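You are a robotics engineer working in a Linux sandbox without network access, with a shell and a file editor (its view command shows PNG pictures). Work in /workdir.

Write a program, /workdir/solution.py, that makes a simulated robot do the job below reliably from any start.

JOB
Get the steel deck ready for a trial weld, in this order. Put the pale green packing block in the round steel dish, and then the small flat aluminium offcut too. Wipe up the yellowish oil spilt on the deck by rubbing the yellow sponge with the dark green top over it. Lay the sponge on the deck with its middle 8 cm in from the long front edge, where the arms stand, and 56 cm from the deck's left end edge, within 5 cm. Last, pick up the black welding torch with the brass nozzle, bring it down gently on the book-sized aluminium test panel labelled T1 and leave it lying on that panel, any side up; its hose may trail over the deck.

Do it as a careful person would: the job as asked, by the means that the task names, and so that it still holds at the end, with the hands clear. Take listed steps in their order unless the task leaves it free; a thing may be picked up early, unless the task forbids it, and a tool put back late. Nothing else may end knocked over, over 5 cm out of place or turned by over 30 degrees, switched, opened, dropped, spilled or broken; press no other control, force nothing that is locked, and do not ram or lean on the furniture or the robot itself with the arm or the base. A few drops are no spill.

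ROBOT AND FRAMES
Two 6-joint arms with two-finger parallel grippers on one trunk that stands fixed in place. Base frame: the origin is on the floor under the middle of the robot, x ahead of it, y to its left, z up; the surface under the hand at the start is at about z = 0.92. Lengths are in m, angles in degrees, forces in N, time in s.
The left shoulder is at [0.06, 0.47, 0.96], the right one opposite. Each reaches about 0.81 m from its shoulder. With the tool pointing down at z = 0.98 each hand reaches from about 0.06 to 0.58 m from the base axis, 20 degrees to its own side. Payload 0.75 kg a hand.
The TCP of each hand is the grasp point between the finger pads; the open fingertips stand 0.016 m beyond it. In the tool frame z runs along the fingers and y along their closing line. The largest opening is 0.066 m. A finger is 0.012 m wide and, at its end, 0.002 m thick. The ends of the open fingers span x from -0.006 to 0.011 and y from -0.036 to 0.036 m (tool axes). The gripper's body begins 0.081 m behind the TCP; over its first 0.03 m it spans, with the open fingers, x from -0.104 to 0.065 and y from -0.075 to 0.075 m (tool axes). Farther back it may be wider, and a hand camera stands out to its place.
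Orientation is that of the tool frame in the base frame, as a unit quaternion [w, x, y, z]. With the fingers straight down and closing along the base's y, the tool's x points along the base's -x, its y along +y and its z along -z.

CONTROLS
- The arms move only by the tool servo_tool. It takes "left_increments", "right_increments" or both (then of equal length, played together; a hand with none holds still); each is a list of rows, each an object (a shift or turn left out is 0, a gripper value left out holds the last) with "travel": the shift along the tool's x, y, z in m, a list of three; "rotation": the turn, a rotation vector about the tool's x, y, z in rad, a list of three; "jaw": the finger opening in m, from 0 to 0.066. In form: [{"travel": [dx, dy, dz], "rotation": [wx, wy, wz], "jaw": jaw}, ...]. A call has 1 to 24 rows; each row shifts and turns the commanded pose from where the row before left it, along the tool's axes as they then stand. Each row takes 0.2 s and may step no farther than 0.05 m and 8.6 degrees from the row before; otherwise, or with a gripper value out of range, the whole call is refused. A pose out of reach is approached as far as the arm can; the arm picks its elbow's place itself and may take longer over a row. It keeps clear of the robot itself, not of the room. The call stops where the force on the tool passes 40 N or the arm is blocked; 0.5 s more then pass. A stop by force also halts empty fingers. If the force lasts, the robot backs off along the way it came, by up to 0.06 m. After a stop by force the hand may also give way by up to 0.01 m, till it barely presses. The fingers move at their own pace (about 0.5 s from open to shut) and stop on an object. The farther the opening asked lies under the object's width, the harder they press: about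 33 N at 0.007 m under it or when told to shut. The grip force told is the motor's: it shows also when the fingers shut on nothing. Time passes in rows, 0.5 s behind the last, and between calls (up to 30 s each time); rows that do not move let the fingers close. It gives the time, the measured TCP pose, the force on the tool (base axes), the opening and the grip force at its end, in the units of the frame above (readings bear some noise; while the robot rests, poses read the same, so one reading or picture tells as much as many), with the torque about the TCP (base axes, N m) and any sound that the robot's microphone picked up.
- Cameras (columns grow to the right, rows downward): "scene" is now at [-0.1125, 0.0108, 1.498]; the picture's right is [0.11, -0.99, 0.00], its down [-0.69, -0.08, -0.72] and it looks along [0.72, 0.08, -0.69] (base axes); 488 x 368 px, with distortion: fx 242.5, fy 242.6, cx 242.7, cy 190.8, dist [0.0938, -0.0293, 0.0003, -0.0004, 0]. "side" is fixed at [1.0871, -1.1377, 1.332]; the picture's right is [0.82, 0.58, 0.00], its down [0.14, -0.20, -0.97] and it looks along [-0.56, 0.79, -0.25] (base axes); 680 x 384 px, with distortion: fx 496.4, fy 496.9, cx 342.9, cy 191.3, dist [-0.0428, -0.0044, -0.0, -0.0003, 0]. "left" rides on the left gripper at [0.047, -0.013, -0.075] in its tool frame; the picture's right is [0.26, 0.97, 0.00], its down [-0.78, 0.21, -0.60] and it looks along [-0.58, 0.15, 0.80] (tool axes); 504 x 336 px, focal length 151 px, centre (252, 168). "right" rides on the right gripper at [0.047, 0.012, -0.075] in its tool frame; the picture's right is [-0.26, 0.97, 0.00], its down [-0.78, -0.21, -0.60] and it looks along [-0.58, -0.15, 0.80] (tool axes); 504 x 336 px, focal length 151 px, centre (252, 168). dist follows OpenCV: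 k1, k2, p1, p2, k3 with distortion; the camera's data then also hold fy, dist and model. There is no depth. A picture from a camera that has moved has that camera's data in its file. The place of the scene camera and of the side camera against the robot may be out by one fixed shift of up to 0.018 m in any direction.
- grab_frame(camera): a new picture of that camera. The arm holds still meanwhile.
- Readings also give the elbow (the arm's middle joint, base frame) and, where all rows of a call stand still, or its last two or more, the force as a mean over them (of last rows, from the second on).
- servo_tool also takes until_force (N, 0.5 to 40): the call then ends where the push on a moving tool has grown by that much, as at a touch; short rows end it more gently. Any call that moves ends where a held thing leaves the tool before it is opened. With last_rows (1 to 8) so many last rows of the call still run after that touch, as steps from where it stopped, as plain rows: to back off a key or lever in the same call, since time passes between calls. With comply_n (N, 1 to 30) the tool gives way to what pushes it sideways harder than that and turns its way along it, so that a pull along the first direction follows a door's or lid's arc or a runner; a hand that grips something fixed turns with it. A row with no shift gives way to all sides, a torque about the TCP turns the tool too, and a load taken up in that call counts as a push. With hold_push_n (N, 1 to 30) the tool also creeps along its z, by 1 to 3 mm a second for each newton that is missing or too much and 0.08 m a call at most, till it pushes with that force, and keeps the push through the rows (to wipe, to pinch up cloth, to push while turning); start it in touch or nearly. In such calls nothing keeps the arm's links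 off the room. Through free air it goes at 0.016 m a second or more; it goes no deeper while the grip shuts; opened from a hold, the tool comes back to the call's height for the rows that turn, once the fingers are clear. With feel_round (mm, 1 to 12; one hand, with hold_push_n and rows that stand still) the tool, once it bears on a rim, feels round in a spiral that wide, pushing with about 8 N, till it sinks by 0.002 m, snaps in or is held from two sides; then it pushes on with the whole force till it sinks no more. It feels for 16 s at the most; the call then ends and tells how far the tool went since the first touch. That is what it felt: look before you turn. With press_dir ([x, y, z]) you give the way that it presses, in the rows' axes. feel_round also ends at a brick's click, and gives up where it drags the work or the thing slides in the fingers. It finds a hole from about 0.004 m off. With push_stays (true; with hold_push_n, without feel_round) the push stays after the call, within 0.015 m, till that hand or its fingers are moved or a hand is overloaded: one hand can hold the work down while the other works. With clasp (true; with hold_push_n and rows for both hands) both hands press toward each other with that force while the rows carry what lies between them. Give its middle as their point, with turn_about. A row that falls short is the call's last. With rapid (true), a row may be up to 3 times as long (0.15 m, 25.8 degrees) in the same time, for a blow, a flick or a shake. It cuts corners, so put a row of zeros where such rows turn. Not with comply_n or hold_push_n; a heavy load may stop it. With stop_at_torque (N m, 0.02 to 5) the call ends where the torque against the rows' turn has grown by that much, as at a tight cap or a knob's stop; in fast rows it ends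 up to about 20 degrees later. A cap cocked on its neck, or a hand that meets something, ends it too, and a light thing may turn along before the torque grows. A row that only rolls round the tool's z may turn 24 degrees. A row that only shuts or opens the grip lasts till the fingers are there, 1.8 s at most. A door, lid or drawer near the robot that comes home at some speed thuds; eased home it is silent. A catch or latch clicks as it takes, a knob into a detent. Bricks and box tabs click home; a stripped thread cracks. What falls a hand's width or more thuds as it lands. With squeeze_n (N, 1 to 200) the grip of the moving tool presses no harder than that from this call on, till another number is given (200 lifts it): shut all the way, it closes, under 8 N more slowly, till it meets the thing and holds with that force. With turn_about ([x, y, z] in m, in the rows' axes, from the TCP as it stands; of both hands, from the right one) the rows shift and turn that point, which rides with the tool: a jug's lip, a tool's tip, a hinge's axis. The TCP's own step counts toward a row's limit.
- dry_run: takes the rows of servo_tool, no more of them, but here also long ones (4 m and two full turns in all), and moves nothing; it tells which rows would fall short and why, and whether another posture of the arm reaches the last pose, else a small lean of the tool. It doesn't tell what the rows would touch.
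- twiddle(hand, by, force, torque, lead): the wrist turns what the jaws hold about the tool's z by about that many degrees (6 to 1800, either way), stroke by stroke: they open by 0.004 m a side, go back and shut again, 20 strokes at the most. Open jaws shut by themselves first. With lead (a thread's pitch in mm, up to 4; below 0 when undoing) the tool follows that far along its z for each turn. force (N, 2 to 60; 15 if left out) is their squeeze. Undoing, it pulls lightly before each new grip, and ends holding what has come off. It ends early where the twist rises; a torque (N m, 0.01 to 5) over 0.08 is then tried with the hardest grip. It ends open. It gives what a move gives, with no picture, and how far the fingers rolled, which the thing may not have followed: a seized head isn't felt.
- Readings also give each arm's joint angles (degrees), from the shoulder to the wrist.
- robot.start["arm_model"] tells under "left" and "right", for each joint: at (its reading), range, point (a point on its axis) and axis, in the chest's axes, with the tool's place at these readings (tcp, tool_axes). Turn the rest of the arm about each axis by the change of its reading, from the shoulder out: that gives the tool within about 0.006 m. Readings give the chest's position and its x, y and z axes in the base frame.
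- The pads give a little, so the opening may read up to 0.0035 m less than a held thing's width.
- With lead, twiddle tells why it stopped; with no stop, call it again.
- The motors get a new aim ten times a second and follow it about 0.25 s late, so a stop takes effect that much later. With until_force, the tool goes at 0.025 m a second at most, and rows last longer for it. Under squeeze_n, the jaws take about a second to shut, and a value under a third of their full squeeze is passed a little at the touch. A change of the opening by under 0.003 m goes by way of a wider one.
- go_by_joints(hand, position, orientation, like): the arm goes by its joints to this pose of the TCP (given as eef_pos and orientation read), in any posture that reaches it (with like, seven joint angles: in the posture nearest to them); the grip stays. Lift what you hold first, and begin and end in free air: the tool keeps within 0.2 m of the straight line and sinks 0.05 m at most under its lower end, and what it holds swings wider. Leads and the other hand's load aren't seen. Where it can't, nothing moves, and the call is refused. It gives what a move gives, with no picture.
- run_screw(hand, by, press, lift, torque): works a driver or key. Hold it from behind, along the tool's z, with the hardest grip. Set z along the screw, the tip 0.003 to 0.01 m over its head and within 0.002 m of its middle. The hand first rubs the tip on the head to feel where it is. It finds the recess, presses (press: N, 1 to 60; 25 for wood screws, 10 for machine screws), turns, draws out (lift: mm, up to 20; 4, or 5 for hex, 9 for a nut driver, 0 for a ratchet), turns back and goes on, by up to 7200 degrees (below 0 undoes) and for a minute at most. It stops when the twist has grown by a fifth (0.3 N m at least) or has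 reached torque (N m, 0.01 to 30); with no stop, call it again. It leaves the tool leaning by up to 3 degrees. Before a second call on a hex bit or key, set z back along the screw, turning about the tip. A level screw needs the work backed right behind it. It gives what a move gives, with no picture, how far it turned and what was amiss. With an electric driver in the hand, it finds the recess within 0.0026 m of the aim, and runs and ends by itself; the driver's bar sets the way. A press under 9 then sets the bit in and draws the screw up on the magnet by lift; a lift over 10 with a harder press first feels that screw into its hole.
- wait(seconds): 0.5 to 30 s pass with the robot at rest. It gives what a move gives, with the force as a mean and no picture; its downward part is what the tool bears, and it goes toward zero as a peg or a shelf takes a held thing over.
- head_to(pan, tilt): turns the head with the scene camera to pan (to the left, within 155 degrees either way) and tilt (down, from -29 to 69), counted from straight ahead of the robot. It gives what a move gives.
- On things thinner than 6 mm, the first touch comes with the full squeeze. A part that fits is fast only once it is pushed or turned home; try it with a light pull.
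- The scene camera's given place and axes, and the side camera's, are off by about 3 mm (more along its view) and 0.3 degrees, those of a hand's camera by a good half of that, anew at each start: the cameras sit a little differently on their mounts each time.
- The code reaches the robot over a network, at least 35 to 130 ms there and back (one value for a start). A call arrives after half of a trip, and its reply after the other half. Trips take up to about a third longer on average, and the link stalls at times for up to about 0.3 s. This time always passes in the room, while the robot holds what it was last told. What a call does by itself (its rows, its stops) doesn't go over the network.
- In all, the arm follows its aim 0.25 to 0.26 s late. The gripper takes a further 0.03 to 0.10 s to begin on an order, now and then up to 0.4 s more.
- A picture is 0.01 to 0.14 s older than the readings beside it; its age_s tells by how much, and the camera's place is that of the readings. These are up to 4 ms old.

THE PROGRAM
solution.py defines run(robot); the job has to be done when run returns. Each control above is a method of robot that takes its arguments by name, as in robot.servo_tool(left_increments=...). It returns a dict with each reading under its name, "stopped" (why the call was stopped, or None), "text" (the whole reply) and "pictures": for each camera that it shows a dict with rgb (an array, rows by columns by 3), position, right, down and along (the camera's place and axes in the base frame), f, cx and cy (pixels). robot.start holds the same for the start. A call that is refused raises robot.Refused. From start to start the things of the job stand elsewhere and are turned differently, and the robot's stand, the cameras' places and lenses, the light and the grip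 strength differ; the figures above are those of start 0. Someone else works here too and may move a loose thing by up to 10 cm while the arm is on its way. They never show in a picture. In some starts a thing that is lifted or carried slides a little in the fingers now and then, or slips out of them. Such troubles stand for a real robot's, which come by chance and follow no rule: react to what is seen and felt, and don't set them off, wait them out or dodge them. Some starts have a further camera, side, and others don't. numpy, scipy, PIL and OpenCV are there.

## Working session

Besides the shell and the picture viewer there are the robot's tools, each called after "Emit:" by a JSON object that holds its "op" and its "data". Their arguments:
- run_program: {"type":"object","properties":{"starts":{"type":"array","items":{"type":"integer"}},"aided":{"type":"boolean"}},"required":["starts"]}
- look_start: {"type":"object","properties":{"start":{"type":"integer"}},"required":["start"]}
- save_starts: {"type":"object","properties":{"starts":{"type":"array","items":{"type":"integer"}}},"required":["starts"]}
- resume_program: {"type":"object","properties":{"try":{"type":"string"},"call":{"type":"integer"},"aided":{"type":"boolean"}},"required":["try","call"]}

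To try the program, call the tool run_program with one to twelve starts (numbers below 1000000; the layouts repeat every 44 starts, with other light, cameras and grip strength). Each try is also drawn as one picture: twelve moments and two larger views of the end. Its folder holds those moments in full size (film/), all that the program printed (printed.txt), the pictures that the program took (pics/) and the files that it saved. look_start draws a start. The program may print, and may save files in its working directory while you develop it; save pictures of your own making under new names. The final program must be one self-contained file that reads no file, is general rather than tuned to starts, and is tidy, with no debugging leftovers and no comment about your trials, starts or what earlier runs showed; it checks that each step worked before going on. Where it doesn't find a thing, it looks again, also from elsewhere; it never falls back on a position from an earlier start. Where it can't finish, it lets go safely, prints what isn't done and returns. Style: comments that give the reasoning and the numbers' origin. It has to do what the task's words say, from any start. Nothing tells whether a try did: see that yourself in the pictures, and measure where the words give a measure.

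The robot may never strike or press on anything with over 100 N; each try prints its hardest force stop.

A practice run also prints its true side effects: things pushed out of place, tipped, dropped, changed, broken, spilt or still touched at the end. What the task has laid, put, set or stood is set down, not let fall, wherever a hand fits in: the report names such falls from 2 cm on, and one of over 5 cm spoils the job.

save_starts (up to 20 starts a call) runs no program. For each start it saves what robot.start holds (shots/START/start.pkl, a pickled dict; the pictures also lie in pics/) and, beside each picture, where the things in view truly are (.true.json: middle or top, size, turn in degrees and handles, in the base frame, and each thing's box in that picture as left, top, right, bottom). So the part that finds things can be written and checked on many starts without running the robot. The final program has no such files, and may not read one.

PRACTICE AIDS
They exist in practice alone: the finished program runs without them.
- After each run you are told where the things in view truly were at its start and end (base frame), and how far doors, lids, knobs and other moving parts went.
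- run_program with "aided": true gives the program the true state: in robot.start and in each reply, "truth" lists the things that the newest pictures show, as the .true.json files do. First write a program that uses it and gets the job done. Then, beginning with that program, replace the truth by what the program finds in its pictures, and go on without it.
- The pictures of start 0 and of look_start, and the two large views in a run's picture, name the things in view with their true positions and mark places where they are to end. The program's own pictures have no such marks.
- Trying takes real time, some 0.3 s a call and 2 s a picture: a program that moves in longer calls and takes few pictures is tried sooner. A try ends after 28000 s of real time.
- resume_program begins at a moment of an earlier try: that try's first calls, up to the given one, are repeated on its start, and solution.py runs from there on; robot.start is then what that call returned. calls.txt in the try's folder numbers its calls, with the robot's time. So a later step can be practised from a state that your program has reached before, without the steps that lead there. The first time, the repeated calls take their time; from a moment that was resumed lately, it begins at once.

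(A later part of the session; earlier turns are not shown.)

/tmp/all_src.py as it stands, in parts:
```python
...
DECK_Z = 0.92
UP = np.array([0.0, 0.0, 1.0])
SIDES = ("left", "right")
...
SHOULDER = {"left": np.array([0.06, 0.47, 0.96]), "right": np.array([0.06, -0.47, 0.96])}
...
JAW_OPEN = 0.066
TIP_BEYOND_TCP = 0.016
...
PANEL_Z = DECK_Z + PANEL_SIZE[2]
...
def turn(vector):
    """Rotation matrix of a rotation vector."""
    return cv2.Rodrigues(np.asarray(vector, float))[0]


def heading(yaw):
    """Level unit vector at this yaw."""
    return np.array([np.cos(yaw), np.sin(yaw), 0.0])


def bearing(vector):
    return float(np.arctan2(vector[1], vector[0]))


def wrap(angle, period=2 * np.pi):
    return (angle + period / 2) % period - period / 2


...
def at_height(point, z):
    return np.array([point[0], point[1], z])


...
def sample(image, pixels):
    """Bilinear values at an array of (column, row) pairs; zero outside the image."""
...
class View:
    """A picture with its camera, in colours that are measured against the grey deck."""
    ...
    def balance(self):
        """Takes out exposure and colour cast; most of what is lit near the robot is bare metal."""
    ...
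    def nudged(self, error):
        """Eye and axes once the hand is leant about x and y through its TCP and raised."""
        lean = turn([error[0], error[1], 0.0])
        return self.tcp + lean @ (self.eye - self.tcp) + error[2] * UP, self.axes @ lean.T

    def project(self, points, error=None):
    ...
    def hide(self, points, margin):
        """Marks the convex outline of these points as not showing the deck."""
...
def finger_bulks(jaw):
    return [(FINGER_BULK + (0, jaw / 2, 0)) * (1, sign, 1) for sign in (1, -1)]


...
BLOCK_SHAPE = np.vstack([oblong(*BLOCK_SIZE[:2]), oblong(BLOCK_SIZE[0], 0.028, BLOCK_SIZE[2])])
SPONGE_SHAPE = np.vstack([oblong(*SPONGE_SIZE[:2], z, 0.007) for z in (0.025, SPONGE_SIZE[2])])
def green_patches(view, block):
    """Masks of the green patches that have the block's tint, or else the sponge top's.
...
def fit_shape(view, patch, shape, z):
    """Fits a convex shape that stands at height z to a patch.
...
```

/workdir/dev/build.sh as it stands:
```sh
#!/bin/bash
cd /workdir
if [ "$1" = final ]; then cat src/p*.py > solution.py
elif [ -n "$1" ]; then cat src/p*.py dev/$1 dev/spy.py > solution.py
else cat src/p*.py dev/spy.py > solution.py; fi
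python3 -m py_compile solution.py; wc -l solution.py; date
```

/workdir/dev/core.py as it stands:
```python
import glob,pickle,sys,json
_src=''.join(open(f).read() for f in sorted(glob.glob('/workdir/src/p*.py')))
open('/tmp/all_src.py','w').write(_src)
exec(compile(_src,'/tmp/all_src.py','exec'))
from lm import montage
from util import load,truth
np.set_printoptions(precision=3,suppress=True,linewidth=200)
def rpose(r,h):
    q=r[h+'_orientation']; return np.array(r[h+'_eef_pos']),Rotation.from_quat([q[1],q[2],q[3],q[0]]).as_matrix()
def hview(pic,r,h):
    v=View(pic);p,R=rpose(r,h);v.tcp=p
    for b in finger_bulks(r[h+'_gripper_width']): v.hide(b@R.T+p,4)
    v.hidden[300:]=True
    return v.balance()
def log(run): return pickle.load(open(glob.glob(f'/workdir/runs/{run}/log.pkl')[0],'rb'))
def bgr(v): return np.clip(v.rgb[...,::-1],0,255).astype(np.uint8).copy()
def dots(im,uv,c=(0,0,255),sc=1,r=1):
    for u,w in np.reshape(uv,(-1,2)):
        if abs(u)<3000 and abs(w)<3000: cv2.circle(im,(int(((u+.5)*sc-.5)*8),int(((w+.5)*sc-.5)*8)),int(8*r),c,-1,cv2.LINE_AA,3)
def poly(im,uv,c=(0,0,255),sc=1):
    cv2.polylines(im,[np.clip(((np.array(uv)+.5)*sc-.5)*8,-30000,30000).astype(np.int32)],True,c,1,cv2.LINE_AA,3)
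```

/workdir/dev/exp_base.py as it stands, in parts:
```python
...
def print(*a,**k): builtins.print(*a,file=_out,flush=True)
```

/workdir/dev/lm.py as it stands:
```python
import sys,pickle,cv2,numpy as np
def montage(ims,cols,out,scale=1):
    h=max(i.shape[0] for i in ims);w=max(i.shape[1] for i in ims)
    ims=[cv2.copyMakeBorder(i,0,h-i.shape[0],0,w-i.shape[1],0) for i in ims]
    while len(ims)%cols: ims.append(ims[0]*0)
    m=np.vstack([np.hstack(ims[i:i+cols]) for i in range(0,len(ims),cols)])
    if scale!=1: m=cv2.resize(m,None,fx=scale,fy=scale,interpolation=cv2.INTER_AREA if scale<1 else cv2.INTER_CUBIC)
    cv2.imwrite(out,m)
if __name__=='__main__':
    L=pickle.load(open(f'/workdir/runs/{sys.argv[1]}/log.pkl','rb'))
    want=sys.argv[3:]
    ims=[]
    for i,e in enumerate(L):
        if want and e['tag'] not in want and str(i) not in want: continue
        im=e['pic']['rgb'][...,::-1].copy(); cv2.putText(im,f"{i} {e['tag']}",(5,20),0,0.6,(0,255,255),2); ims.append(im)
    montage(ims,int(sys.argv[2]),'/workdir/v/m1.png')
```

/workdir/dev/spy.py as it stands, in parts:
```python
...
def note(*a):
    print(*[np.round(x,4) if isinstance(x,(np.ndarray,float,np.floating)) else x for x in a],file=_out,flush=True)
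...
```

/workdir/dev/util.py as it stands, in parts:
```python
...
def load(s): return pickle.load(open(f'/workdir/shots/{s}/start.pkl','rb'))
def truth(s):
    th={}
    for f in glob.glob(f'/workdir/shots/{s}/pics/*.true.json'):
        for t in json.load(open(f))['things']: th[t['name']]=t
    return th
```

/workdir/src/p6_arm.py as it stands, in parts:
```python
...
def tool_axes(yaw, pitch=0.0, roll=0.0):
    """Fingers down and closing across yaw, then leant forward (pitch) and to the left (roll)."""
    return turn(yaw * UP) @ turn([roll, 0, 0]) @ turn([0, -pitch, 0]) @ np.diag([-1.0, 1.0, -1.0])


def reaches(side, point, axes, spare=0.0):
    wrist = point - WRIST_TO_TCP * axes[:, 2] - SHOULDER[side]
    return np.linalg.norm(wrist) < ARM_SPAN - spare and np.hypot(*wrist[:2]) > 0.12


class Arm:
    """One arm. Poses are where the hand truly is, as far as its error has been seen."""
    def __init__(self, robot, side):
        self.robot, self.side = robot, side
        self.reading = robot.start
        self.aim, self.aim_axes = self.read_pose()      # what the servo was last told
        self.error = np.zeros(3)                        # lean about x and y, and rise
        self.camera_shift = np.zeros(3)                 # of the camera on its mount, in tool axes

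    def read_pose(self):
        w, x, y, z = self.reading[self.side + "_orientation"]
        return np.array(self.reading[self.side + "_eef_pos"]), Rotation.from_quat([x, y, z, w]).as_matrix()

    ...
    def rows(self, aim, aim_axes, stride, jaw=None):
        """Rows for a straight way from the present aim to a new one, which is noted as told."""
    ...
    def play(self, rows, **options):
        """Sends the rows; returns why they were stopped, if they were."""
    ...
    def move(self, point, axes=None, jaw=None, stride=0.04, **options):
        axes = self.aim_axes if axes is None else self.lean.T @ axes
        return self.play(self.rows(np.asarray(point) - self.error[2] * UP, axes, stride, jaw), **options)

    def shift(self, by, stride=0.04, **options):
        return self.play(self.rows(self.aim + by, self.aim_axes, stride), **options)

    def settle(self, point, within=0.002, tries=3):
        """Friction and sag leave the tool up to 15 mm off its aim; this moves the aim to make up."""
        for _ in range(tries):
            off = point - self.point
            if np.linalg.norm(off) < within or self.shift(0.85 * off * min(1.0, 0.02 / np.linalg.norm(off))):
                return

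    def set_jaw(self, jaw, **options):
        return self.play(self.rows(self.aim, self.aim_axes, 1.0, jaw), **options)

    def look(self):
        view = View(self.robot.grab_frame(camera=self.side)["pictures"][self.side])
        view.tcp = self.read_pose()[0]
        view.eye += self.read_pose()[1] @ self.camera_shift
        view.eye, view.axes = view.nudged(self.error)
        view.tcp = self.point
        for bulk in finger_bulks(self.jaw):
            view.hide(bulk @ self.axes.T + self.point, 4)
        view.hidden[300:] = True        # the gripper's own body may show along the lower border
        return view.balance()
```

View /workdir/v/m1.png

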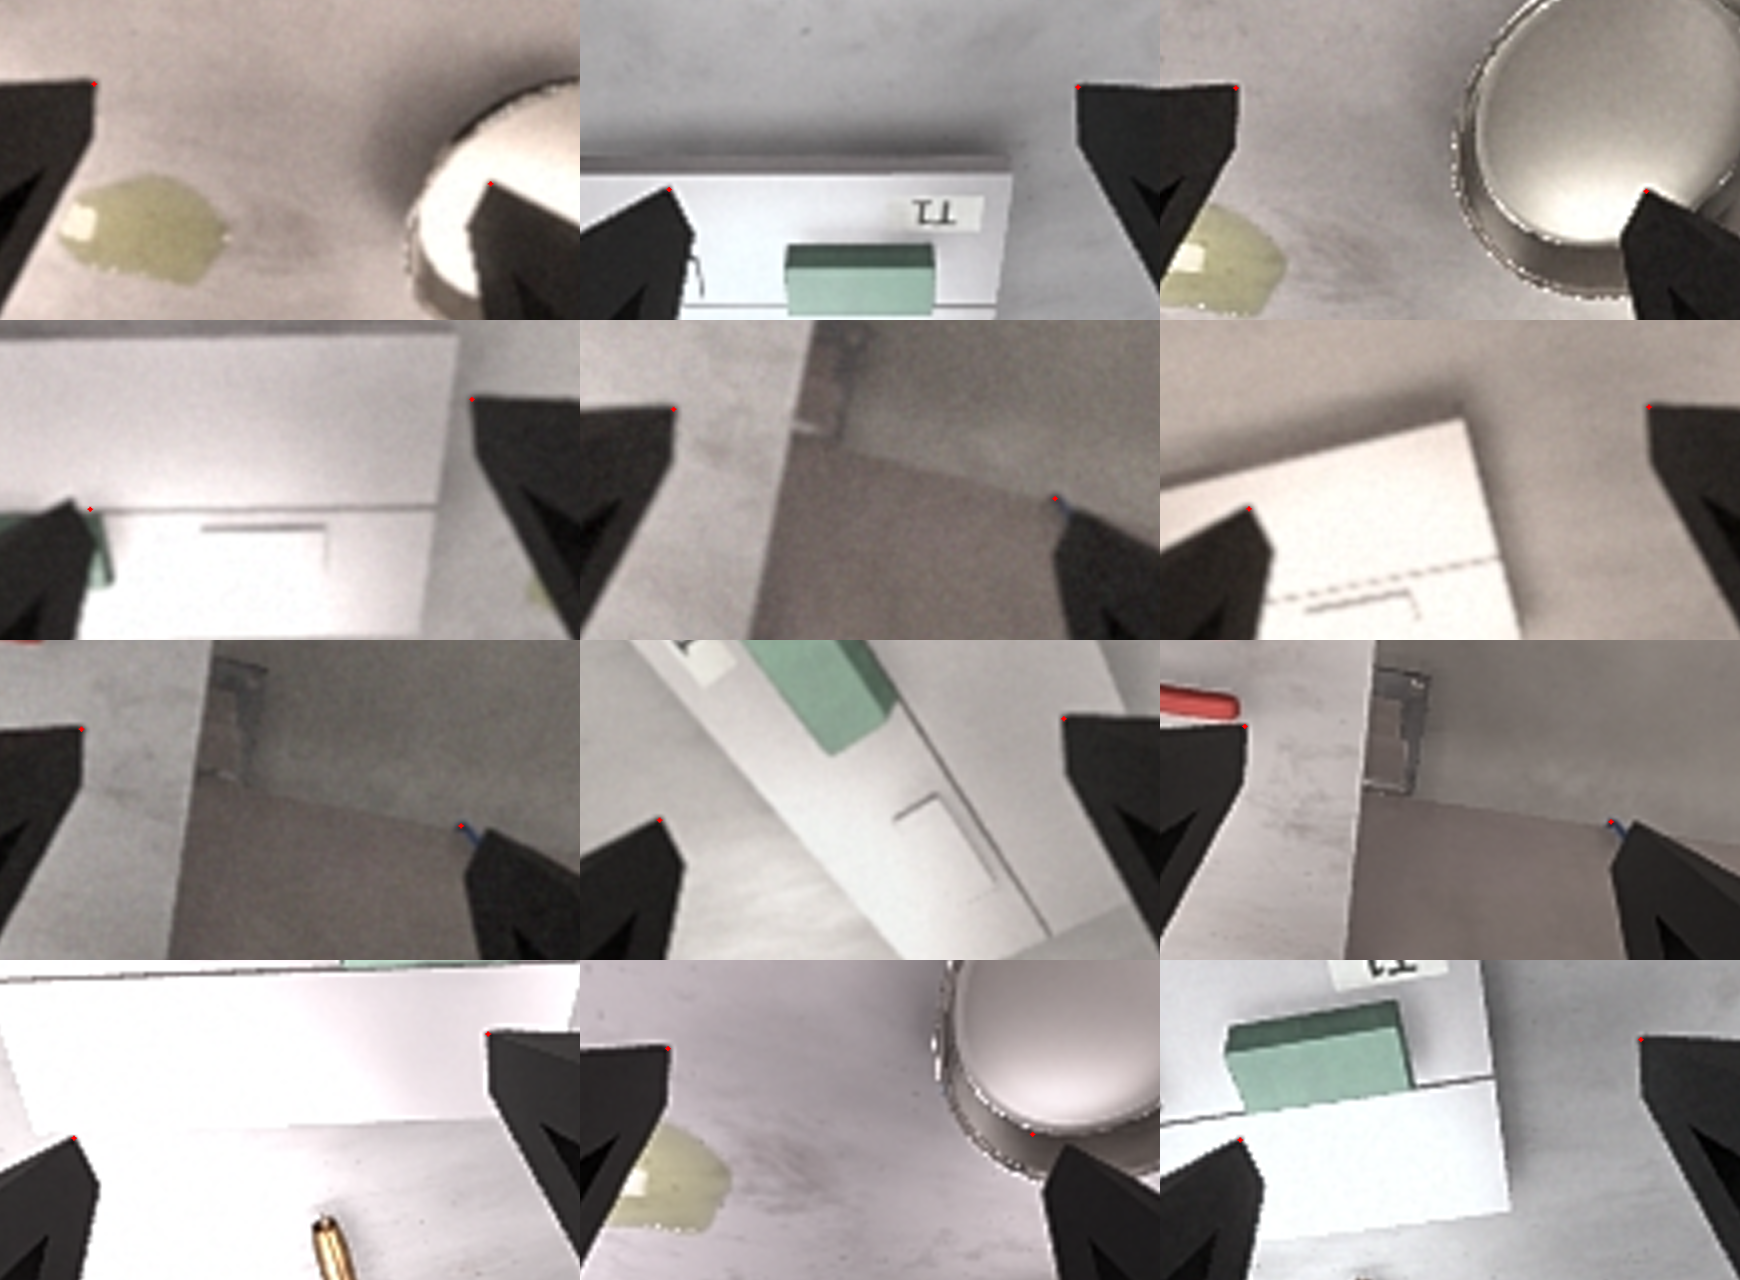

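```bash
cd /workdir/dev; cat > t9.py <<'E'
from core import *
def tips(view,p,R):
    out=[]
    x,y=np.meshgrid(np.linspace(-.002,.004,7),np.arange(.028,.041,.0001))
    for sign in (1,-1):
        local=np.stack([x,sign*y,np.full_like(x,TIP_BEYOND_TCP)],-1)
        light=sample(view.rgb.mean(2),view.project(local@R.T+p)).mean(1)
        fall=np.log(light[:-12]/light[12:])
        w=np.maximum(fall-.5*fall.max(),0)
        out.append([sign*np.average(y[6:-6,0],weights=w),fall.max()/1000])
    return np.array(out)
G=[]
for s in range(44):
    d=load(s)
    for h in SIDES:
        v=hview(d['pictures'][h],d,h);p,R=rpose(d,h);t=tips(v,p,R)*1000
        G.append([t[0,0]-t[1,0],t[:,0].mean(),*t[:,1]])
G=np.array(G);np.set_printoptions(precision=1)
print(np.c_[G[:44:2],G[1:44:2],G[44::2],G[45::2]]);print(G.mean(0),G.std(0))
for run in ['005_start4','005_start9','005_start19','007_start19']:
  for h in SIDES:
    print(run,h,end=' ')
    for e in log(run):
        if e['cam']==h and e['r'][h+'_gripper_width']>.0655:
            v=hview(e['pic'],e['r'],h);p,R=rpose(e['r'],h);t=tips(v,p,R)*1000;print(f'{t[0,0]-t[1,0]:.1f}/{t[:,0].mean():.1f}',end=' ')
    print()
E
python3 t9.py
```

```text
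[[65.9  0.3  0.7  1.2 68.6  1.2  1.4  1.6 63.8 -1.3  1.   1.5 66.5  0.   1.1  1.1]
 [67.8 -1.5  1.8  1.4 66.2 -1.3  0.8  0.5 66.2  1.3  0.9  1.2 68.1 -1.7  1.3  1.3]
 [67.5  0.4  0.5  1.  67.6  0.2  1.   1.  67.6 -1.3  0.6  1.1 67.9 -2.5  0.9  1. ]
 [67.5 -0.3  0.8  1.3 67.9 -0.9  1.2  1.1 66.2 -1.8  1.2  1.8 66.2 -0.4  1.7  1.7]
 [64.1 -1.5  0.9  1.5 69.2 -0.2  1.3  1.2 65.6  0.6  2.   1.9 66.3 -0.3  1.5  1.7]
 [66.1 -0.2  1.4  1.5 67.2 -1.1  1.2  1.  65.6 -0.2  1.   1.7 63.6  0.2  1.2  1.1]
 [64.3 -0.7  1.   1.1 69.3 -1.1  0.9  0.5 66.3  1.8  1.2  1.4 67.3  0.8  1.   1. ]
 [67.7 -0.6  0.8  1.2 65.6 -1.1  1.   0.9 67.1  0.4  0.9  1.2 70.7 -2.1  1.2  1.1]
 [65.  -0.2  0.9  1.6 65.9 -0.5  1.4  1.7 65.9 -1.2  0.8  1.4 65.1  0.7  1.3  1.5]
 [64.7  0.2  0.7  1.1 67.3 -0.6  1.2  1.3 66.4 -1.1  1.1  1.4 69.7  0.3  1.3  1.4]
 [68.9 -1.9  0.5  1.  65.2 -0.8  1.3  1.2 67.4 -0.7  1.2  1.1 66.1  0.5  1.1  1.1]
 [67.7 -0.6  0.8  1.8 68.   0.3  1.   0.7 64.3  0.3  1.1  1.4 67.1 -0.7  1.6  2.3]
 [65.8 -0.1  0.8  1.3 66.2 -0.6  1.3  1.2 67.3  1.4  1.   1.1 66.6  0.2  1.1  0.6]
 [68.5  1.3  0.9  1.3 66.2  0.1  1.3  1.4 63.7  0.6  0.3  1.2 67.6 -2.2  1.2  1. ]
 [66.8  1.4  1.   1.4 68.3 -1.3  1.   1.1 68.   0.6  0.6  1.  66.6  0.1  1.3  1.2]
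 [63.9  0.2  2.1  2.1 65.7 -1.1  0.9  0.9 64.8  1.8  1.1  1.5 66.1  0.2  1.2  1. ]
 [67.6  0.4  1.   1.4 65.4 -0.1  1.1  1.4 63.7  1.   1.2  1.5 67.7 -1.2  1.   1.1]
 [65.9  1.2  1.   1.3 67.1  2.1  1.2  1.3 64.9 -0.7  1.1  1.3 67.2  2.2  1.3  1.2]
 [67.3  1.1  0.8  1.2 67.   0.7  0.9  1.2 65.7 -0.4  1.4  1.5 65.4  1.1  1.2  0.9]
 [67.4 -1.3  0.8  1.3 64.4 -0.2  1.7  2.  65.4 -0.2  1.   1.5 67.3 -1.3  0.9  1.1]
 [66.2 -0.8  1.1  1.4 67.6 -1.7  1.   1.1 67.3 -0.7  0.7  1.1 63.9 -0.9  1.4  1.7]
 [66.1  0.3  0.8  1.1 65.9  0.2  1.2  1.4 65.  -1.6  0.9  1.2 67.6 -0.7  1.2  1.3]]
[66.5 -0.2  1.1  1.3] [1.5 1.  0.3 0.3]
005_start4 left 64.4/-2.2 64.1/-1.6 64.6/-1.0 64.2/-1.6 
005_start4 right 69.2/0.1 68.9/-0.2 69.2/-0.7 69.6/-0.6 68.9/-0.3 69.5/-0.7 68.3/-0.9 69.6/-0.2 69.1/-0.5 69.5/-0.5 68.6/-0.3 69.3/-0.5 
005_start9 left 64.2/-0.6 64.2/0.2 64.4/0.6 64.7/0.4 
005_start9 right 67.3/0.2 66.8/-0.3 67.2/-0.2 67.8/-0.7 67.1/-0.6 67.6/0.0 67.1/-0.4 67.9/-0.7 67.3/-0.5 67.9/-0.7 66.6/-0.0 67.1/0.1 
005_start19 left 67.3/-1.9 66.7/-1.3 67.2/-1.4 67.2/-1.6 
005_start19 right 64.4/0.2 63.7/-0.4 64.3/-0.7 64.5/-0.3 64.4/-0.1 64.3/-0.5 64.3/-0.4 64.4/-0.3 64.3/-0.5 64.8/-0.7 64.2/-0.4 64.1/-0.2 
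007_start19 left 67.4/-1.6 67.5/-1.5 67.5/-1.2 72.7/-2.4 
007_start19 right 64.4/-0.5 
```

```bash
cd /workdir; python3 - <<'E'
s=open('src/p6_arm.py').read()
s=s.replace("""        self.camera_shift = np.zeros(3)                 # of the camera on its mount, in tool axes
""","""        self.camera_offsets = []                        # seen along the closing line
""")
s=s[:s.index("    def look(self):")]+'''    def check_camera(self, view):
        """The camera sits a little off on its mount; the open fingers' inner edges show how far."""
        point, axes = self.read_pose()
        x, y = np.meshgrid(np.linspace(-0.002, 0.004, 7), np.arange(0.028, 0.041, 0.0001))
        edges = []
        for sign in (1, -1):
            across = np.stack([x, sign * y, np.full_like(x, TIP_BEYOND_TCP)], -1) @ axes.T + point
            light = sample(view.rgb.mean(2), view.project(across)).mean(1) + 1
            fall = np.log(light[:-12] / light[12:])
            if fall.max() < 0.5:
                return                  # something dark lies behind the fingertip
            edges.append(sign * np.average(y[6:-6, 0], weights=np.maximum(fall - fall.max() / 2, 0)))
        if abs(edges[0] - edges[1] - JAW_OPEN) < 0.005:
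            self.camera_offsets.append(np.mean(edges))

    def look(self):
        view = View(self.robot.grab_frame(camera=self.side)["pictures"][self.side])
        if self.jaw > JAW_OPEN - 0.0005:
            self.check_camera(view)
        view.tcp, axes = self.read_pose()
        view.eye -= axes[:, 1] * np.median(self.camera_offsets or [0.0])
        view.eye, view.axes = view.nudged(self.error)
        view.tcp = self.point
        for bulk in finger_bulks(self.jaw):
            view.hide(bulk @ self.axes.T + self.point, 4)
        view.hidden[300:] = True        # the gripper's own body may show along the lower border
        return view.balance()


'''
open('src/p6_arm.py','w').write(s)
E
cat > dev/e5.py <<'E'
def tr(robot,n): return robot.truth[n]
def best(v,block): return max((fit_shape(v,p,BLOCK_SHAPE if block else SPONGE_SHAPE,PANEL_Z if block else DECK_Z) for p in green_patches(v,block)),key=lambda r:r[0])
def run(robot):
    A={h:Arm(robot,h) for h in SIDES}
    def park(a): a.move([.27,SHOULDER[a.side][1],1.15],tool_axes(0))
    def scene(tag): robot.tag=tag; return View(robot.grab_frame(camera='scene')['pictures']['scene']).balance()
    for a in A.values(): park(a)
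    robot.head_to(pan=0,tilt=48); scene('home')
    dk=np.array(tr(robot,'steel deck')['top'])
    a=A['right']
    name='packing block'
    for sq,press,stride in [(200,0,.03),(200,.006,.008),(15,0,.008),(8,0,.008)]:
        c=np.array(tr(robot,name)['centre']); b=bearing(c-SHOULDER['right']); yaw=b+wrap(np.radians(tr(robot,name)['yaw'])-b,np.pi)
        a.move(at_height(c,1.03),tool_axes(yaw),JAW_OPEN); a.move(at_height(c,.995)); a.settle(at_height(c,.995)); robot.tag='hover'; o,P,err=best(a.look(),True)
        note('TRIAL',sq,press,stride,o,P.point,np.degrees(P.yaw),np.degrees(err))
        a.move(at_height(P.point,.99),tool_axes(b+wrap(P.yaw-b,np.pi)));a.settle(at_height(P.point,.985))
        a.shift(-.06*UP,.004,until_force=5)
        if press: a.shift(-press*UP)
        a.set_jaw(0,squeeze_n=sq); a.set_jaw(0); a.shift(.035*UP,stride)
        for i in range(3):
            a.reading=robot.wait(seconds=4); note('   hold',a.jaw,a.reading['right_grasp_force'],a.point)
        robot.tag='held'; a.look(); note(tr(robot,name))
        a.shift(-.06*UP,.004,until_force=5); a.set_jaw(JAW_OPEN,squeeze_n=200); a.shift(.05*UP); a.look()
    for k,(name,jaw) in enumerate([('packing block',.064),('aluminium offcut',.05)]):
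        c=np.array(tr(robot,name)['centre']); b=bearing(c-SHOULDER['right']); yaw=b+wrap(np.radians(tr(robot,name)['yaw'])-b,np.pi)
        a.move(at_height(c,1.05),tool_axes(yaw),jaw); a.move(at_height(c,.995)); a.settle(at_height(c,.995))
        a.shift(-.06*UP,.004,until_force=5); a.set_jaw(0); a.shift(.06*UP,.01)
        g=np.array([dk[0]-.3+.08*k,-.7,1.02]); a.move(g,tool_axes(-1.2)); a.move(at_height(g,.975)); a.shift(-.06*UP,.004,until_force=5); a.set_jaw(a.jaw+.015); a.shift(.08*UP)
    park(a)
    # sponge
    v=scene('sp'); P=best(v,False)[1]
    a=A['left']; oil=dk+[-.135,.18,0]; pitch=np.radians(25)
    b=bearing(P.point-SHOULDER['left'])
    for back in (.08,.055,.035,.03,.022):
        yaw=b+wrap(P.yaw-b,np.pi); R=tool_axes(yaw,pitch); g=at_height(P.point,DECK_Z+.028)
        a.move(g-back*R[:,2],R,JAW_OPEN); a.settle(g-back*R[:,2],.001)
        robot.tag='splook'; v=a.look(); o,P,err=best(v,False); a.error+=err
        note('sponge',o,P.point,np.degrees(P.yaw),np.degrees(a.error[:2]),a.error[2],'off',(P.local(a.point+.016*a.axes[:,2]))*1000,a.camera_offsets)
    g=at_height(P.point,DECK_Z+.028); a.shift(g-a.point,.006); a.settle(g); robot.tag='spat'; a.look(); note(tr(robot,'sponge'))
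    for j in (.045,.035,.025,.015):
        a.set_jaw(j); a.look(); note(tr(robot,'sponge'))
        if a.reading['left_grasp_force']>7: break
    a.shift(.05*UP); a.look(); note(tr(robot,'sponge'))
    b=bearing(oil-SHOULDER['left']); R=tool_axes(b,pitch)
    a.move(at_height(oil,1.0),R); a.move(at_height(oil,.97))
    for rep in range(3):
        a.move(at_height(oil,.97)); a.shift(-.05*UP,.004,until_force=4); robot.tag='wipe0'; a.look(); note(tr(robot,'sponge'))
        f=heading(b); l=heading(b+np.pi/2); o=a.aim.copy(); rows=[]
        for u,w in [(0,.04),(0,-.04),(0,.04),(0,-.04),(0,0)]: rows+=a.rows(o+u*f+w*l,a.aim_axes,.02)
        a.play(rows,hold_push_n=4,press_dir=(-UP@a.aim_axes).tolist()); a.aim=a.read_pose()[0]; robot.tag='wipe1'; a.look(); note(tr(robot,'sponge'))
        a.shift(.05*UP); a.move(at_height(oil,1.02)-.12*f); park(a); scene('wiped'); a.move(at_height(oil,1.0),R)
    goal=dk+[-.28,.19,0]; a.move(at_height(goal,1.0),tool_axes(bearing(goal-SHOULDER['left']),pitch)); a.move(at_height(goal,.97)); a.shift(-.05*UP,.004,until_force=4)
    a.set_jaw(JAW_OPEN); a.shift(-.06*a.axes[:,2]); park(a); scene('laid')
    # torch
    a=A['right']; g=np.array(tr(robot,'welding torch')['handles'][0]); ty=np.radians(-44)
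    opts=[(p+1.5*abs(r),p,r) for p in np.radians(np.arange(0,50,5)) for r in np.radians(np.arange(-45,46,5)) if reaches('right',g,tool_axes(ty,p,r),.01)]
    _,p,r=min(opts); note('torch',g,np.degrees([p,r])); R=tool_axes(ty,p,r)
    a.move(g-.1*R[:,2]+.03*UP,R,JAW_OPEN); a.move(g-.06*R[:,2]); a.settle(g-.06*R[:,2]); robot.tag='t0'; a.look()
    a.move(g,stride=.01); a.settle(g); a.look(); a.set_jaw(0); a.look(); note(tr(robot,'welding torch'),tr(robot,'torch trigger'))
    a.shift(.07*UP-.01*heading(0),.01); robot.tag='tl'; a.look(); scene('tl'); note(tr(robot,'welding torch'),tr(robot,'gas nozzle'))
    pan=tr(robot,'aluminium test panel'); chord=np.radians(-33); d=wrap(np.radians(pan['yaw'])-np.radians(-55),np.pi)+np.radians(-55)-chord
    d=np.clip(d,-1.0,.5); R2=turn(d*UP)@R; tgt=at_height(np.array(pan['centre'])+turn(d*UP)@[.066,-.04,0],1.02)
    note('turn',np.degrees(d),tgt,reaches('right',tgt,R2))
    a.move(tgt,R2,stride=.02); robot.tag='tov'; a.look(); scene('tov'); note(tr(robot,'welding torch'),tr(robot,'gas nozzle'))
    a.shift(-.025*UP,.01); a.shift(-.05*UP,.004,until_force=5); robot.tag='tset'; a.look(); note(tr(robot,'welding torch'),tr(robot,'gas nozzle'))
    a.set_jaw(JAW_OPEN); a.look(); a.shift(-.07*a.axes[:,2],.02); a.look(); park(a); scene('end'); note(tr(robot,'welding torch'),tr(robot,'gas nozzle'))
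E
dev/build.sh e5.py
```

```text
527 solution.py
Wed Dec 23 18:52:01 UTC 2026
```

Emit:
{"op": "run_program", "data": {"starts": [19], "aided": true}}

```text
start 19: the program ran to its end; ended at 282 s after 210 calls; force stops 2, the hardest at 40 N; side effects: packing block was let fall 2 cm into its place; picture: runs/008_start19/film.png
truly, at the start (base frame, m): packing block middle [0.404, -0.365, 0.95], turned 87.0 degrees; steel parts dish middle [0.294, 0.141, 0.941], turned -105.0 degrees; aluminium offcut middle [0.41, -0.255, 0.945], turned 87.0 degrees; sponge middle [0.461, 0.152, 0.936]; steel deck top [0.57, -0.2, 0.92], turned -90.0 degrees; welding torch middle [0.641, -0.342, 0.938], turned -90.0 degrees; aluminium test panel middle [0.387, -0.304, 0.931], turned 87.0 degrees; gas nozzle middle [0.54, -0.252, 0.93], turned -90.0 degrees; torch trigger middle [0.662, -0.353, 0.939], slid to -0.0 (shut 0.0, open 0.005); pliers middle [0.342, 0.399, 0.928], turned -90.0 degrees
truly, at the end (base frame, m): packing block middle [0.386, -0.363, 0.95], turned 89.0 degrees; steel parts dish middle [0.267, 0.174, 0.941], turned -89.0 degrees; aluminium offcut middle [0.406, -0.255, 0.945], turned 86.0 degrees; sponge middle [0.3, -0.01, 0.936]; steel deck top [0.57, -0.2, 0.92], turned -90.0 degrees; welding torch middle [0.625, -0.343, 0.938], turned -90.0 degrees; aluminium test panel middle [0.382, -0.303, 0.931], turned 86.0 degrees; pliers middle [0.342, 0.399, 0.928], turned -90.0 degrees; gas nozzle middle [0.526, -0.251, 0.93], turned -90.0 degrees; torch trigger middle [0.647, -0.353, 0.939], slid to -0.0 (shut 0.0, open 0.005)
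truly, parts that move: torch trigger slides from 0 (shut) to 5 (open) mm: -0 at the start, -0 to -0 on the way, -0 at the end; spray bottle trigger turns from 0 (shut) to 20 (open) degrees: -0 at the start, -0 to -0 on the way, -0 at the end
```

```bash
cd /workdir/dev; cut -c1-230 ../runs/008_start19/out.txt | grep -v PIC | head -135
```

```text
  #1 2.8 l n=11  [0.2734, 0.4711, 1.1492] F[9.8, 0.4, 6.2] w=0.066 g=0.0 
  #2 4.4 r n=5  [0.2776, -0.4694, 1.1486] F[11.0, 1.0, 7.4] w=0.066 g=0.1 
  #5 8.4 r n=11  [0.4012, -0.3679, 1.0314] F[-12.2, -4.7, -4.8] w=0.066 g=0.0 
  #6 9.2 r n=1  [0.4044, -0.3659, 1.0031] F[0.7, 0.2, 6.9] w=0.066 g=0.1 
  #7 10.0 r n=1  [0.4042, -0.3646, 0.9949] F[1.5, -0.5, 7.3] w=0.066 g=0.0 
TRIAL 200 0 0.03 0.9763 [ 0.4053 -0.3596  0.942 ] 84.7136 [-0.2928 -0.6179  0.2596]
  #9 10.9 r n=1  [0.4033, -0.3601, 0.9924] F[-9.8, -3.4, -2.5] w=0.066 g=0.1 
  #10 11.7 r n=1  [0.406, -0.3589, 0.9887] F[-4.1, -2.1, 3.2] w=0.066 g=0.1 
  #11 12.5 r n=1  [0.407, -0.3585, 0.9867] F[1.6, -0.6, 6.8] w=0.066 g=0.1 
  #12 13.3 r n=1  [0.4062, -0.3587, 0.9848] F[2.7, 1.1, 6.6] w=0.066 g=0.1 
  #13 15.7 r n=15 {'until_force': 5} [0.4058, -0.3592, 0.9583] F[-5.9, -2.5, -3.4] w=0.066 g=0.0 
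  #14 17.2 r n=1 {'squeeze_n': 200} [0.4048, -0.36, 0.9589] F[-8.8, -2.0, -0.1] w=0.0381 g=32.7 
  #15 18.0 r n=1  [0.4048, -0.36, 0.9591] F[-7.6, -1.2, -0.2] w=0.0379 g=31.5 
  #16 19.4 r n=2  [0.4044, -0.3598, 0.9834] F[4.0, 2.2, 3.7] w=0.0 g=24.2 
   hold 0.0 24.0 [ 0.404  -0.3597  0.9827]
   hold 0.0 23.9 [ 0.4039 -0.3597  0.9823]
   hold 0.0 24.1 [ 0.4038 -0.3598  0.982 ]
{'name': 'packing block', 'centre': [0.404, -0.366, 0.95], 'size': [0.072, 0.04, 0.016], 'yaw': 87.0, 'tilt': 0, 'foot_top_z': [0.942, 0.958]}
  #21 34.4 r n=16 {'until_force': 5} [0.4031, -0.36, 0.9806] F[-8.8, -1.3, -5.9] w=0.0 g=24.1 
  #22 35.6 r n=1 {'squeeze_n': 200} [0.4034, -0.36, 0.9812] F[-8.6, -1.6, -4.5] w=0.0658 g=0.1 
  #23 36.6 r n=2  [0.407, -0.359, 1.0228] F[-1.7, 0.6, -8.1] w=0.0658 g=0.0 
  #25 37.5 r n=1  [0.408, -0.3635, 1.0235] F[2.1, 2.1, -5.9] w=0.0658 g=0.0 
  #26 38.3 r n=1  [0.4069, -0.3643, 0.9967] F[8.5, 2.6, 4.3] w=0.0658 g=0.1 
  #27 39.0 r n=1  [0.4046, -0.3649, 0.9914] F[12.5, 4.7, 3.8] w=0.0658 g=0.1 
  #28 39.8 r n=1  [0.405, -0.3664, 0.9916] F[9.2, 3.5, -0.9] w=0.0658 g=0.1 
  #29 40.6 r n=1  [0.403, -0.3669, 0.9917] F[6.8, 1.9, -4.8] w=0.0658 g=0.0 
TRIAL 200 0.006 0.008 0.9765 [ 0.405 -0.361  0.942] 84.8466 [-0.5778 -0.8059  0.2646]
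  #31 41.8 r n=1  [0.406, -0.3625, 0.9917] F[-2.0, -1.6, -1.3] w=0.0658 g=0.0 
  #32 42.5 r n=1  [0.4071, -0.3609, 0.9899] F[4.2, -0.2, 5.6] w=0.0658 g=0.0 
  #33 43.3 r n=1  [0.4048, -0.3617, 0.984] F[5.5, 0.2, 5.3] w=0.0658 g=0.0 
  #34 45.9 r n=16 {'until_force': 5} [0.4038, -0.3603, 0.9592] F[-5.1, -2.3, -4.4] w=0.066 g=0.2 
  #35 46.6 r n=1  [0.4039, -0.3605, 0.9589] F[8.8, 2.5, 12.5] w=0.0654 g=0.1 
  #36 48.1 r n=1 {'squeeze_n': 200} [0.4048, -0.3601, 0.9587] F[5.2, 0.8, 9.2] w=0.0381 g=33.0 
  #37 49.0 r n=1  [0.4048, -0.3601, 0.9587] F[3.8, 1.0, 8.8] w=0.0381 g=32.7 
  #38 50.9 r n=5  [0.4028, -0.3603, 0.979] F[7.5, 2.2, 4.3] w=0.0 g=25.7 
   hold 0.0 25.8 [ 0.4023 -0.3605  0.9783]
   hold 0.0 25.9 [ 0.4021 -0.3607  0.9779]
   hold 0.0 25.7 [ 0.4023 -0.3607  0.9778]
{'name': 'packing block', 'centre': [0.397, -0.366, 0.95], 'size': [0.072, 0.04, 0.016], 'yaw': 87.0, 'tilt': 0, 'foot_top_z': [0.942, 0.958]}
  #43 65.8 r n=15 {'until_force': 5} [0.4013, -0.361, 0.9758] F[-8.3, -2.9, -7.1] w=0.0 g=25.6 
  #44 67.0 r n=1 {'squeeze_n': 200} [0.4008, -0.3615, 0.9762] F[-8.8, -4.2, -6.2] w=0.0658 g=0.0 
  #45 68.0 r n=2  [0.4038, -0.3604, 1.0163] F[1.0, 1.4, -8.2] w=0.0658 g=0.1 
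  #47 68.9 r n=1  [0.4035, -0.3643, 1.0248] F[14.5, 5.6, 1.3] w=0.0658 g=0.0 
  #48 69.7 r n=1  [0.3994, -0.3664, 0.9959] F[11.3, 4.6, 2.8] w=0.0658 g=0.1 
  #49 70.5 r n=1  [0.3977, -0.3669, 0.9922] F[13.2, 4.4, 3.8] w=0.0658 g=0.1 
  #50 71.4 r n=1  [0.3973, -0.3664, 0.9922] F[7.8, 0.6, -3.5] w=0.0658 g=0.1 
  #51 72.2 r n=1  [0.3959, -0.3665, 0.9924] F[-0.7, -1.7, -9.4] w=0.0658 g=0.1 
TRIAL 15 0 0.008 0.9698 [ 0.3986 -0.3613  0.942 ] 84.6743 [-0.3215 -0.5707  0.2878]
  #53 73.1 r n=1  [0.3977, -0.3632, 0.9924] F[-3.4, -2.3, -0.2] w=0.0658 g=0.1 
  #54 73.9 r n=1  [0.4007, -0.3604, 0.9923] F[1.6, -0.8, 5.9] w=0.0658 g=0.1 
  #55 74.7 r n=1  [0.3991, -0.3604, 0.9848] F[2.1, -1.0, 7.5] w=0.0658 g=0.1 
  #56 77.0 r n=15 {'until_force': 5} [0.3986, -0.3605, 0.9594] F[-2.9, -1.8, -2.7] w=0.066 g=0.5 
  #57 79.2 r n=1 {'squeeze_n': 15} [0.3968, -0.3608, 0.9601] F[-6.0, -2.8, -0.2] w=0.0376 g=12.1 
  #58 80.2 r n=1  [0.3969, -0.3607, 0.9602] F[-6.3, -3.5, 0.1] w=0.0376 g=12.3 
  #59 81.8 r n=5  [0.3976, -0.36, 0.9835] F[1.0, 1.6, -10.2] w=0.0376 g=12.6 
   hold 0.0364 13.0 [ 0.3983 -0.3593  0.9863]
   hold 0.0364 12.6 [ 0.399  -0.3595  0.9876]
   hold 0.0364 12.4 [ 0.3992 -0.3594  0.9887]
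{'name': 'packing block', 'centre': [0.399, -0.366, 0.977], 'size': [0.072, 0.04, 0.016], 'yaw': 87.0, 'tilt': 5, 'foot_top_z': [0.967, 0.987]}
  #64 96.7 r n=15 {'until_force': 5} [0.4002, -0.359, 0.9874] F[9.2, 2.6, 1.7] w=0.0364 g=12.5 
  #65 97.7 r n=1 {'squeeze_n': 200} [0.4001, -0.359, 0.987] F[10.7, 4.8, 4.6] w=0.066 g=0.0 
  #66 98.7 r n=2  [0.3995, -0.359, 1.0274] F[0.9, 0.4, -8.8] w=0.066 g=0.0 
  #68 99.6 r n=1  [0.4007, -0.3642, 1.0268] F[14.3, 5.8, 3.7] w=0.066 g=0.1 
  #69 100.4 r n=1  [0.3989, -0.3657, 0.9966] F[10.3, 1.9, 3.7] w=0.066 g=0.1 
TRIAL 8 0 0.008 0.9724 [ 0.4002 -0.3605  0.942 ] 84.6253 [-0.8992 -0.572   0.3859]
  #71 101.3 r n=1  [0.3997, -0.3633, 0.9934] F[6.2, 0.6, 6.0] w=0.066 g=0.0 
  #72 102.1 r n=1  [0.3994, -0.3604, 0.9896] F[1.4, 0.6, 6.2] w=0.066 g=0.0 
  #73 102.9 r n=1  [0.4007, -0.3592, 0.9865] F[2.3, 0.1, 6.4] w=0.066 g=0.0 
  #74 103.7 r n=1  [0.3999, -0.3593, 0.9847] F[2.3, 1.2, 7.0] w=0.066 g=0.0 
  #75 106.0 r n=15 {'until_force': 5} [0.3992, -0.3601, 0.9594] F[-3.4, -0.5, -2.4] w=0.066 g=0.0 
  #76 108.6 r n=1 {'squeeze_n': 8} [0.397, -0.3613, 0.9606] F[0.8, 0.9, 2.3] w=0.0376 g=4.5 
  #77 109.4 r n=1  [0.397, -0.3613, 0.9606] F[-0.3, 1.1, 2.1] w=0.0376 g=4.9 
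  #78 111.0 r n=5  [0.3988, -0.3606, 0.9847] F[0.1, -1.5, -9.9] w=0.0376 g=5.5 
   hold 0.0376 5.2 [ 0.3994 -0.3603  0.9865]
   hold 0.0376 5.4 [ 0.3998 -0.3601  0.9877]
   hold 0.0376 4.8 [ 0.3997 -0.3599  0.9887]
{'name': 'packing block', 'centre': [0.399, -0.364, 0.978], 'size': [0.072, 0.04, 0.016], 'yaw': 87.0, 'tilt': 1, 'foot_top_z': [0.97, 0.987]}
  #83 125.8 r n=15 {'until_force': 5} [0.4003, -0.3598, 0.9875] F[0.4, -0.5, -2.1] w=0.0376 g=5.0 
  #84 127.0 r n=1 {'squeeze_n': 200} [0.4002, -0.3598, 0.9862] F[10.9, 3.6, 3.7] w=0.0657 g=0.1 
  #85 128.0 r n=2  [0.404, -0.3584, 1.0273] F[-1.2, -1.8, -7.7] w=0.0657 g=0.0 
  #87 128.9 r n=1  [0.4034, -0.3592, 1.0388] F[0.1, 0.7, -8.6] w=0.0657 g=0.0 
  #88 129.9 r n=2  [0.4008, -0.3615, 0.9941] F[10.0, 4.2, 4.9] w=0.0657 g=0.0 
  #89 132.6 r n=15 {'until_force': 5} [0.3968, -0.3638, 0.9653] F[-9.7, -3.4, -5.4] w=0.0657 g=0.1 
  #90 133.8 r n=1  [0.3973, -0.3636, 0.9666] F[-3.4, -0.5, -0.8] w=0.0323 g=32.9 
  #91 135.2 r n=7  [0.3981, -0.3633, 0.9813] F[6.1, 2.1, 4.1] w=0.0 g=25.9 
  #92 139.9 r n=20  [0.2699, -0.6976, 1.025] F[-9.0, 8.6, -7.3] w=0.0 g=25.4 
  #93 140.9 r n=2  [0.2702, -0.6984, 0.9858] F[1.3, 0.4, 6.3] w=0.0 g=26.1 
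  #94 144.5 r n=15 {'until_force': 5} [0.2682, -0.6983, 0.9348] F[0.6, 0.6, 1.3] w=0.0 g=25.5 
  #95 145.5 r n=1  [0.2654, -0.6984, 0.9353] F[-5.0, 4.4, -1.8] w=0.015 g=0.0 
  #96 146.6 r n=2  [0.2688, -0.6972, 1.0062] F[0.2, -2.1, -9.2] w=0.015 g=0.0 
  #97 151.2 r n=20  [0.4098, -0.2585, 1.0437] F[-14.0, -8.9, -8.8] w=0.0499 g=0.1 
  #98 152.2 r n=2  [0.4076, -0.2576, 0.9939] F[2.1, -0.6, 6.1] w=0.0499 g=0.0 
  #99 153.0 r n=1  [0.4061, -0.2563, 0.9921] F[-0.8, -0.7, 3.9] w=0.0499 g=0.0 
  #100 153.8 r n=1  [0.405, -0.2556, 0.9922] F[-11.2, -8.3, -5.0] w=0.0499 g=0.1 
  #101 154.6 r n=1  [0.4062, -0.255, 0.9943] F[-13.4, -9.5, -5.7] w=0.0499 g=0.1 
  #102 155.9 r n=16 {'until_force': 5} [0.4066, -0.2543, 0.9917] F[-11.0, -7.0, -6.4] w=0.0499 g=0.1 
  #103 157.1 r n=1  [0.4069, -0.2541, 0.9949] F[-13.7, -8.2, -5.1] w=0.0 g=18.7 
  #104 159.0 r n=7  [0.4094, -0.2526, 1.0542] F[-14.6, -7.9, -9.0] w=0.0 g=18.4 
  #105 163.6 r n=20  [0.3508, -0.6943, 1.0281] F[-11.4, 8.7, -7.7] w=0.0 g=18.5 
  #106 164.6 r n=2  [0.3503, -0.6966, 0.9887] F[2.2, -0.8, 6.8] w=0.0 g=18.4 
  #107 168.4 r n=15 {'until_force': 5} [0.349, -0.697, 0.935] F[-3.9, 4.0, -0.8] w=0.0 g=18.8 
  #108 169.3 r n=1  [0.3456, -0.6985, 0.9355] F[-6.4, 3.9, -0.4] w=0.0145 g=0.1 
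  #109 170.5 r n=3  [0.3501, -0.6989, 1.0026] F[-0.7, -1.2, -8.4] w=0.015 g=0.0 
  #110 172.9 r n=9  [0.2842, -0.4729, 1.1475] F[1.7, -0.3, -6.9] w=0.015 g=0.0 
  #112 175.7 l n=10  [0.4322, 0.1554, 1.0219] F[-11.9, 12.3, -4.6] w=0.066 g=0.0 
  #113 176.5 l n=1  [0.4316, 0.1501, 1.0201] F[-11.9, 14.3, -4.9] w=0.066 g=0.0 
sponge 0.9794 [0.4569 0.15   0.92  ] -0.4512 [ 0.0182 -2.8007] -0.0041 off [-18.144    0.0238  81.7355] [np.float64(-0.0015364187971623304)]
  #115 177.5 l n=1  [0.4355, 0.1506, 1.0098] F[2.2, -3.0, 6.7] w=0.066 g=0.1 
  #116 178.3 l n=1  [0.435, 0.1511, 1.0031] F[3.6, -2.5, 7.0] w=0.066 g=0.2 
  #117 179.1 l n=1  [0.4342, 0.1508, 1.0008] F[3.9, -2.4, 7.3] w=0.066 g=0.0 
  #118 179.8 l n=1  [0.4335, 0.1502, 1.0002] F[3.6, -1.8, 6.6] w=0.066 g=0.0 
sponge 0.9785 [0.4563 0.1505 0.92  ] -0.3355 [ 0.2318 -2.569 ] -0.0034 off [-16.2081  -0.4989  62.2166] [np.float64(-0.0015364187971623304), np.float64(-0.001446442049248986)]
  #120 180.8 l n=1  [0.4433, 0.1518, 0.9903] F[1.1, -3.2, 6.4] w=0.066 g=0.0 
  #121 181.6 l n=1  [0.4427, 0.152, 0.9834] F[3.0, -3.0, 7.1] w=0.066 g=0.1 
  #122 182.4 l n=1  [0.4418, 0.1511, 0.9826] F[2.7, -2.1, 8.2] w=0.066 g=0.0 
sponge 0.9765 [0.4561 0.151  0.92  ] -0.3436 [ 0.1758 -2.2679] -0.0023 off [-7.7691 -0.1682 45.6961] [np.float64(-0.0015364187971623304), np.float64(-0.001446442049248986), np.float64(-0.0013307334767570476)]
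  #124 183.3 l n=1  [0.4437, 0.1514, 0.9814] F[0.1, -1.9, 5.4] w=0.066 g=0.1 
  #125 184.1 l n=1  [0.4437, 0.1515, 0.9794] F[2.4, -3.3, 7.8] w=0.066 g=0.0 
  #126 184.9 l n=1  [0.4439, 0.1513, 0.9785] F[3.3, -2.5, 7.3] w=0.066 g=0.1 
  #127 185.7 l n=1  [0.4439, 0.1512, 0.9778] F[3.1, -2.0, 7.0] w=0.066 g=0.1 
sponge 0.9792 [0.4557 0.1509 0.92  ] 179.9327 [ 0.037 -2.305] -0.002 off [ 5.128  -0.0665 41.3011] [np.float64(-0.0015364187971623304), np.float64(-0.001446442049248986), np.float64(-0.0013307334767570476), np.float64(-0.001395241
  #129 186.6 l n=1  [0.4453, 0.1526, 0.9724] F[-7.9, 6.4, 0.3] w=0.066 g=0.1 
  #130 187.4 l n=1  [0.4462, 0.1525, 0.9688] F[-12.2, 10.4, -1.7] w=0.066 g=0.0 
  #131 188.2 l n=1  [0.4465, 0.1519, 0.9696] F[-13.7, 13.7, -3.6] w=0.066 g=0.1 
  #132 189.0 l n=1  [0.4473, 0.1513, 0.9692] F[-12.7, 14.9, -4.0] w=0.066 g=0.0 
sponge 0.9809 [0.456  0.1512 0.92  ] -0.2332 [-0.0067 -2.0427] -0.0015 off [-2.1908  0.0199 33.0449] [np.float64(-0.0015364187971623304), np.float64(-0.001446442049248986), np.float64(-0.0013307334767570476), np.float64(-0.0013952
  #134 190.6 l n=4  [0.4552, 0.1477, 0.9542] F[-1.1, 0.7, 4.6] w=0.066 g=0.1 
  #135 191.4 l n=1  [0.4564, 0.149, 0.9508] F[2.9, -4.9, 6.3] w=0.066 g=0.0 
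  #136 192.2 l n=1  [0.4564, 0.1507, 0.9482] F[3.6, -4.6, 7.0] w=0.066 g=0.0 
{'name': 'sponge', 'centre': [0.463, 0.15, 0.936], 'corners': [[0.507, 0.119, 0.923], [0.508, 0.179, 0.923], [0.419, 0.181, 0.949], [0.417, 0.121, 0.923]], 'top_z': 0.952}
  #138 193.4 l n=1  [0.4572, 0.151, 0.9473] F[5.6, -6.9, 8.8] w=0.0457 g=5.9 
{'name': 'sponge', 'centre': [0.463, 0.15, 0.936], 'corners': [[0.506, 0.119, 0.923], [0.508, 0.18, 0.923], [0.42, 0.181, 0.923], [0.419, 0.12, 0.923]], 'top_z': 0.952}
  #140 195.0 l n=1  [0.4572, 0.1516, 0.9472] F[0.6, -0.8, 2.5] w=0.0374 g=7.4 
{'name': 'sponge', 'centre': [0.463, 0.151, 0.936], 'corners': [[0.506, 0.119, 0.924], [0.507, 0.181, 0.949], [0.421, 0.182, 0.924], [0.42, 0.12, 0.924]], 'top_z': 0.952}
  #142 196.6 l n=2  [0.4565, 0.1539, 0.9809] F[5.0, -4.7, -4.5] w=0.0362 g=7.2 
```

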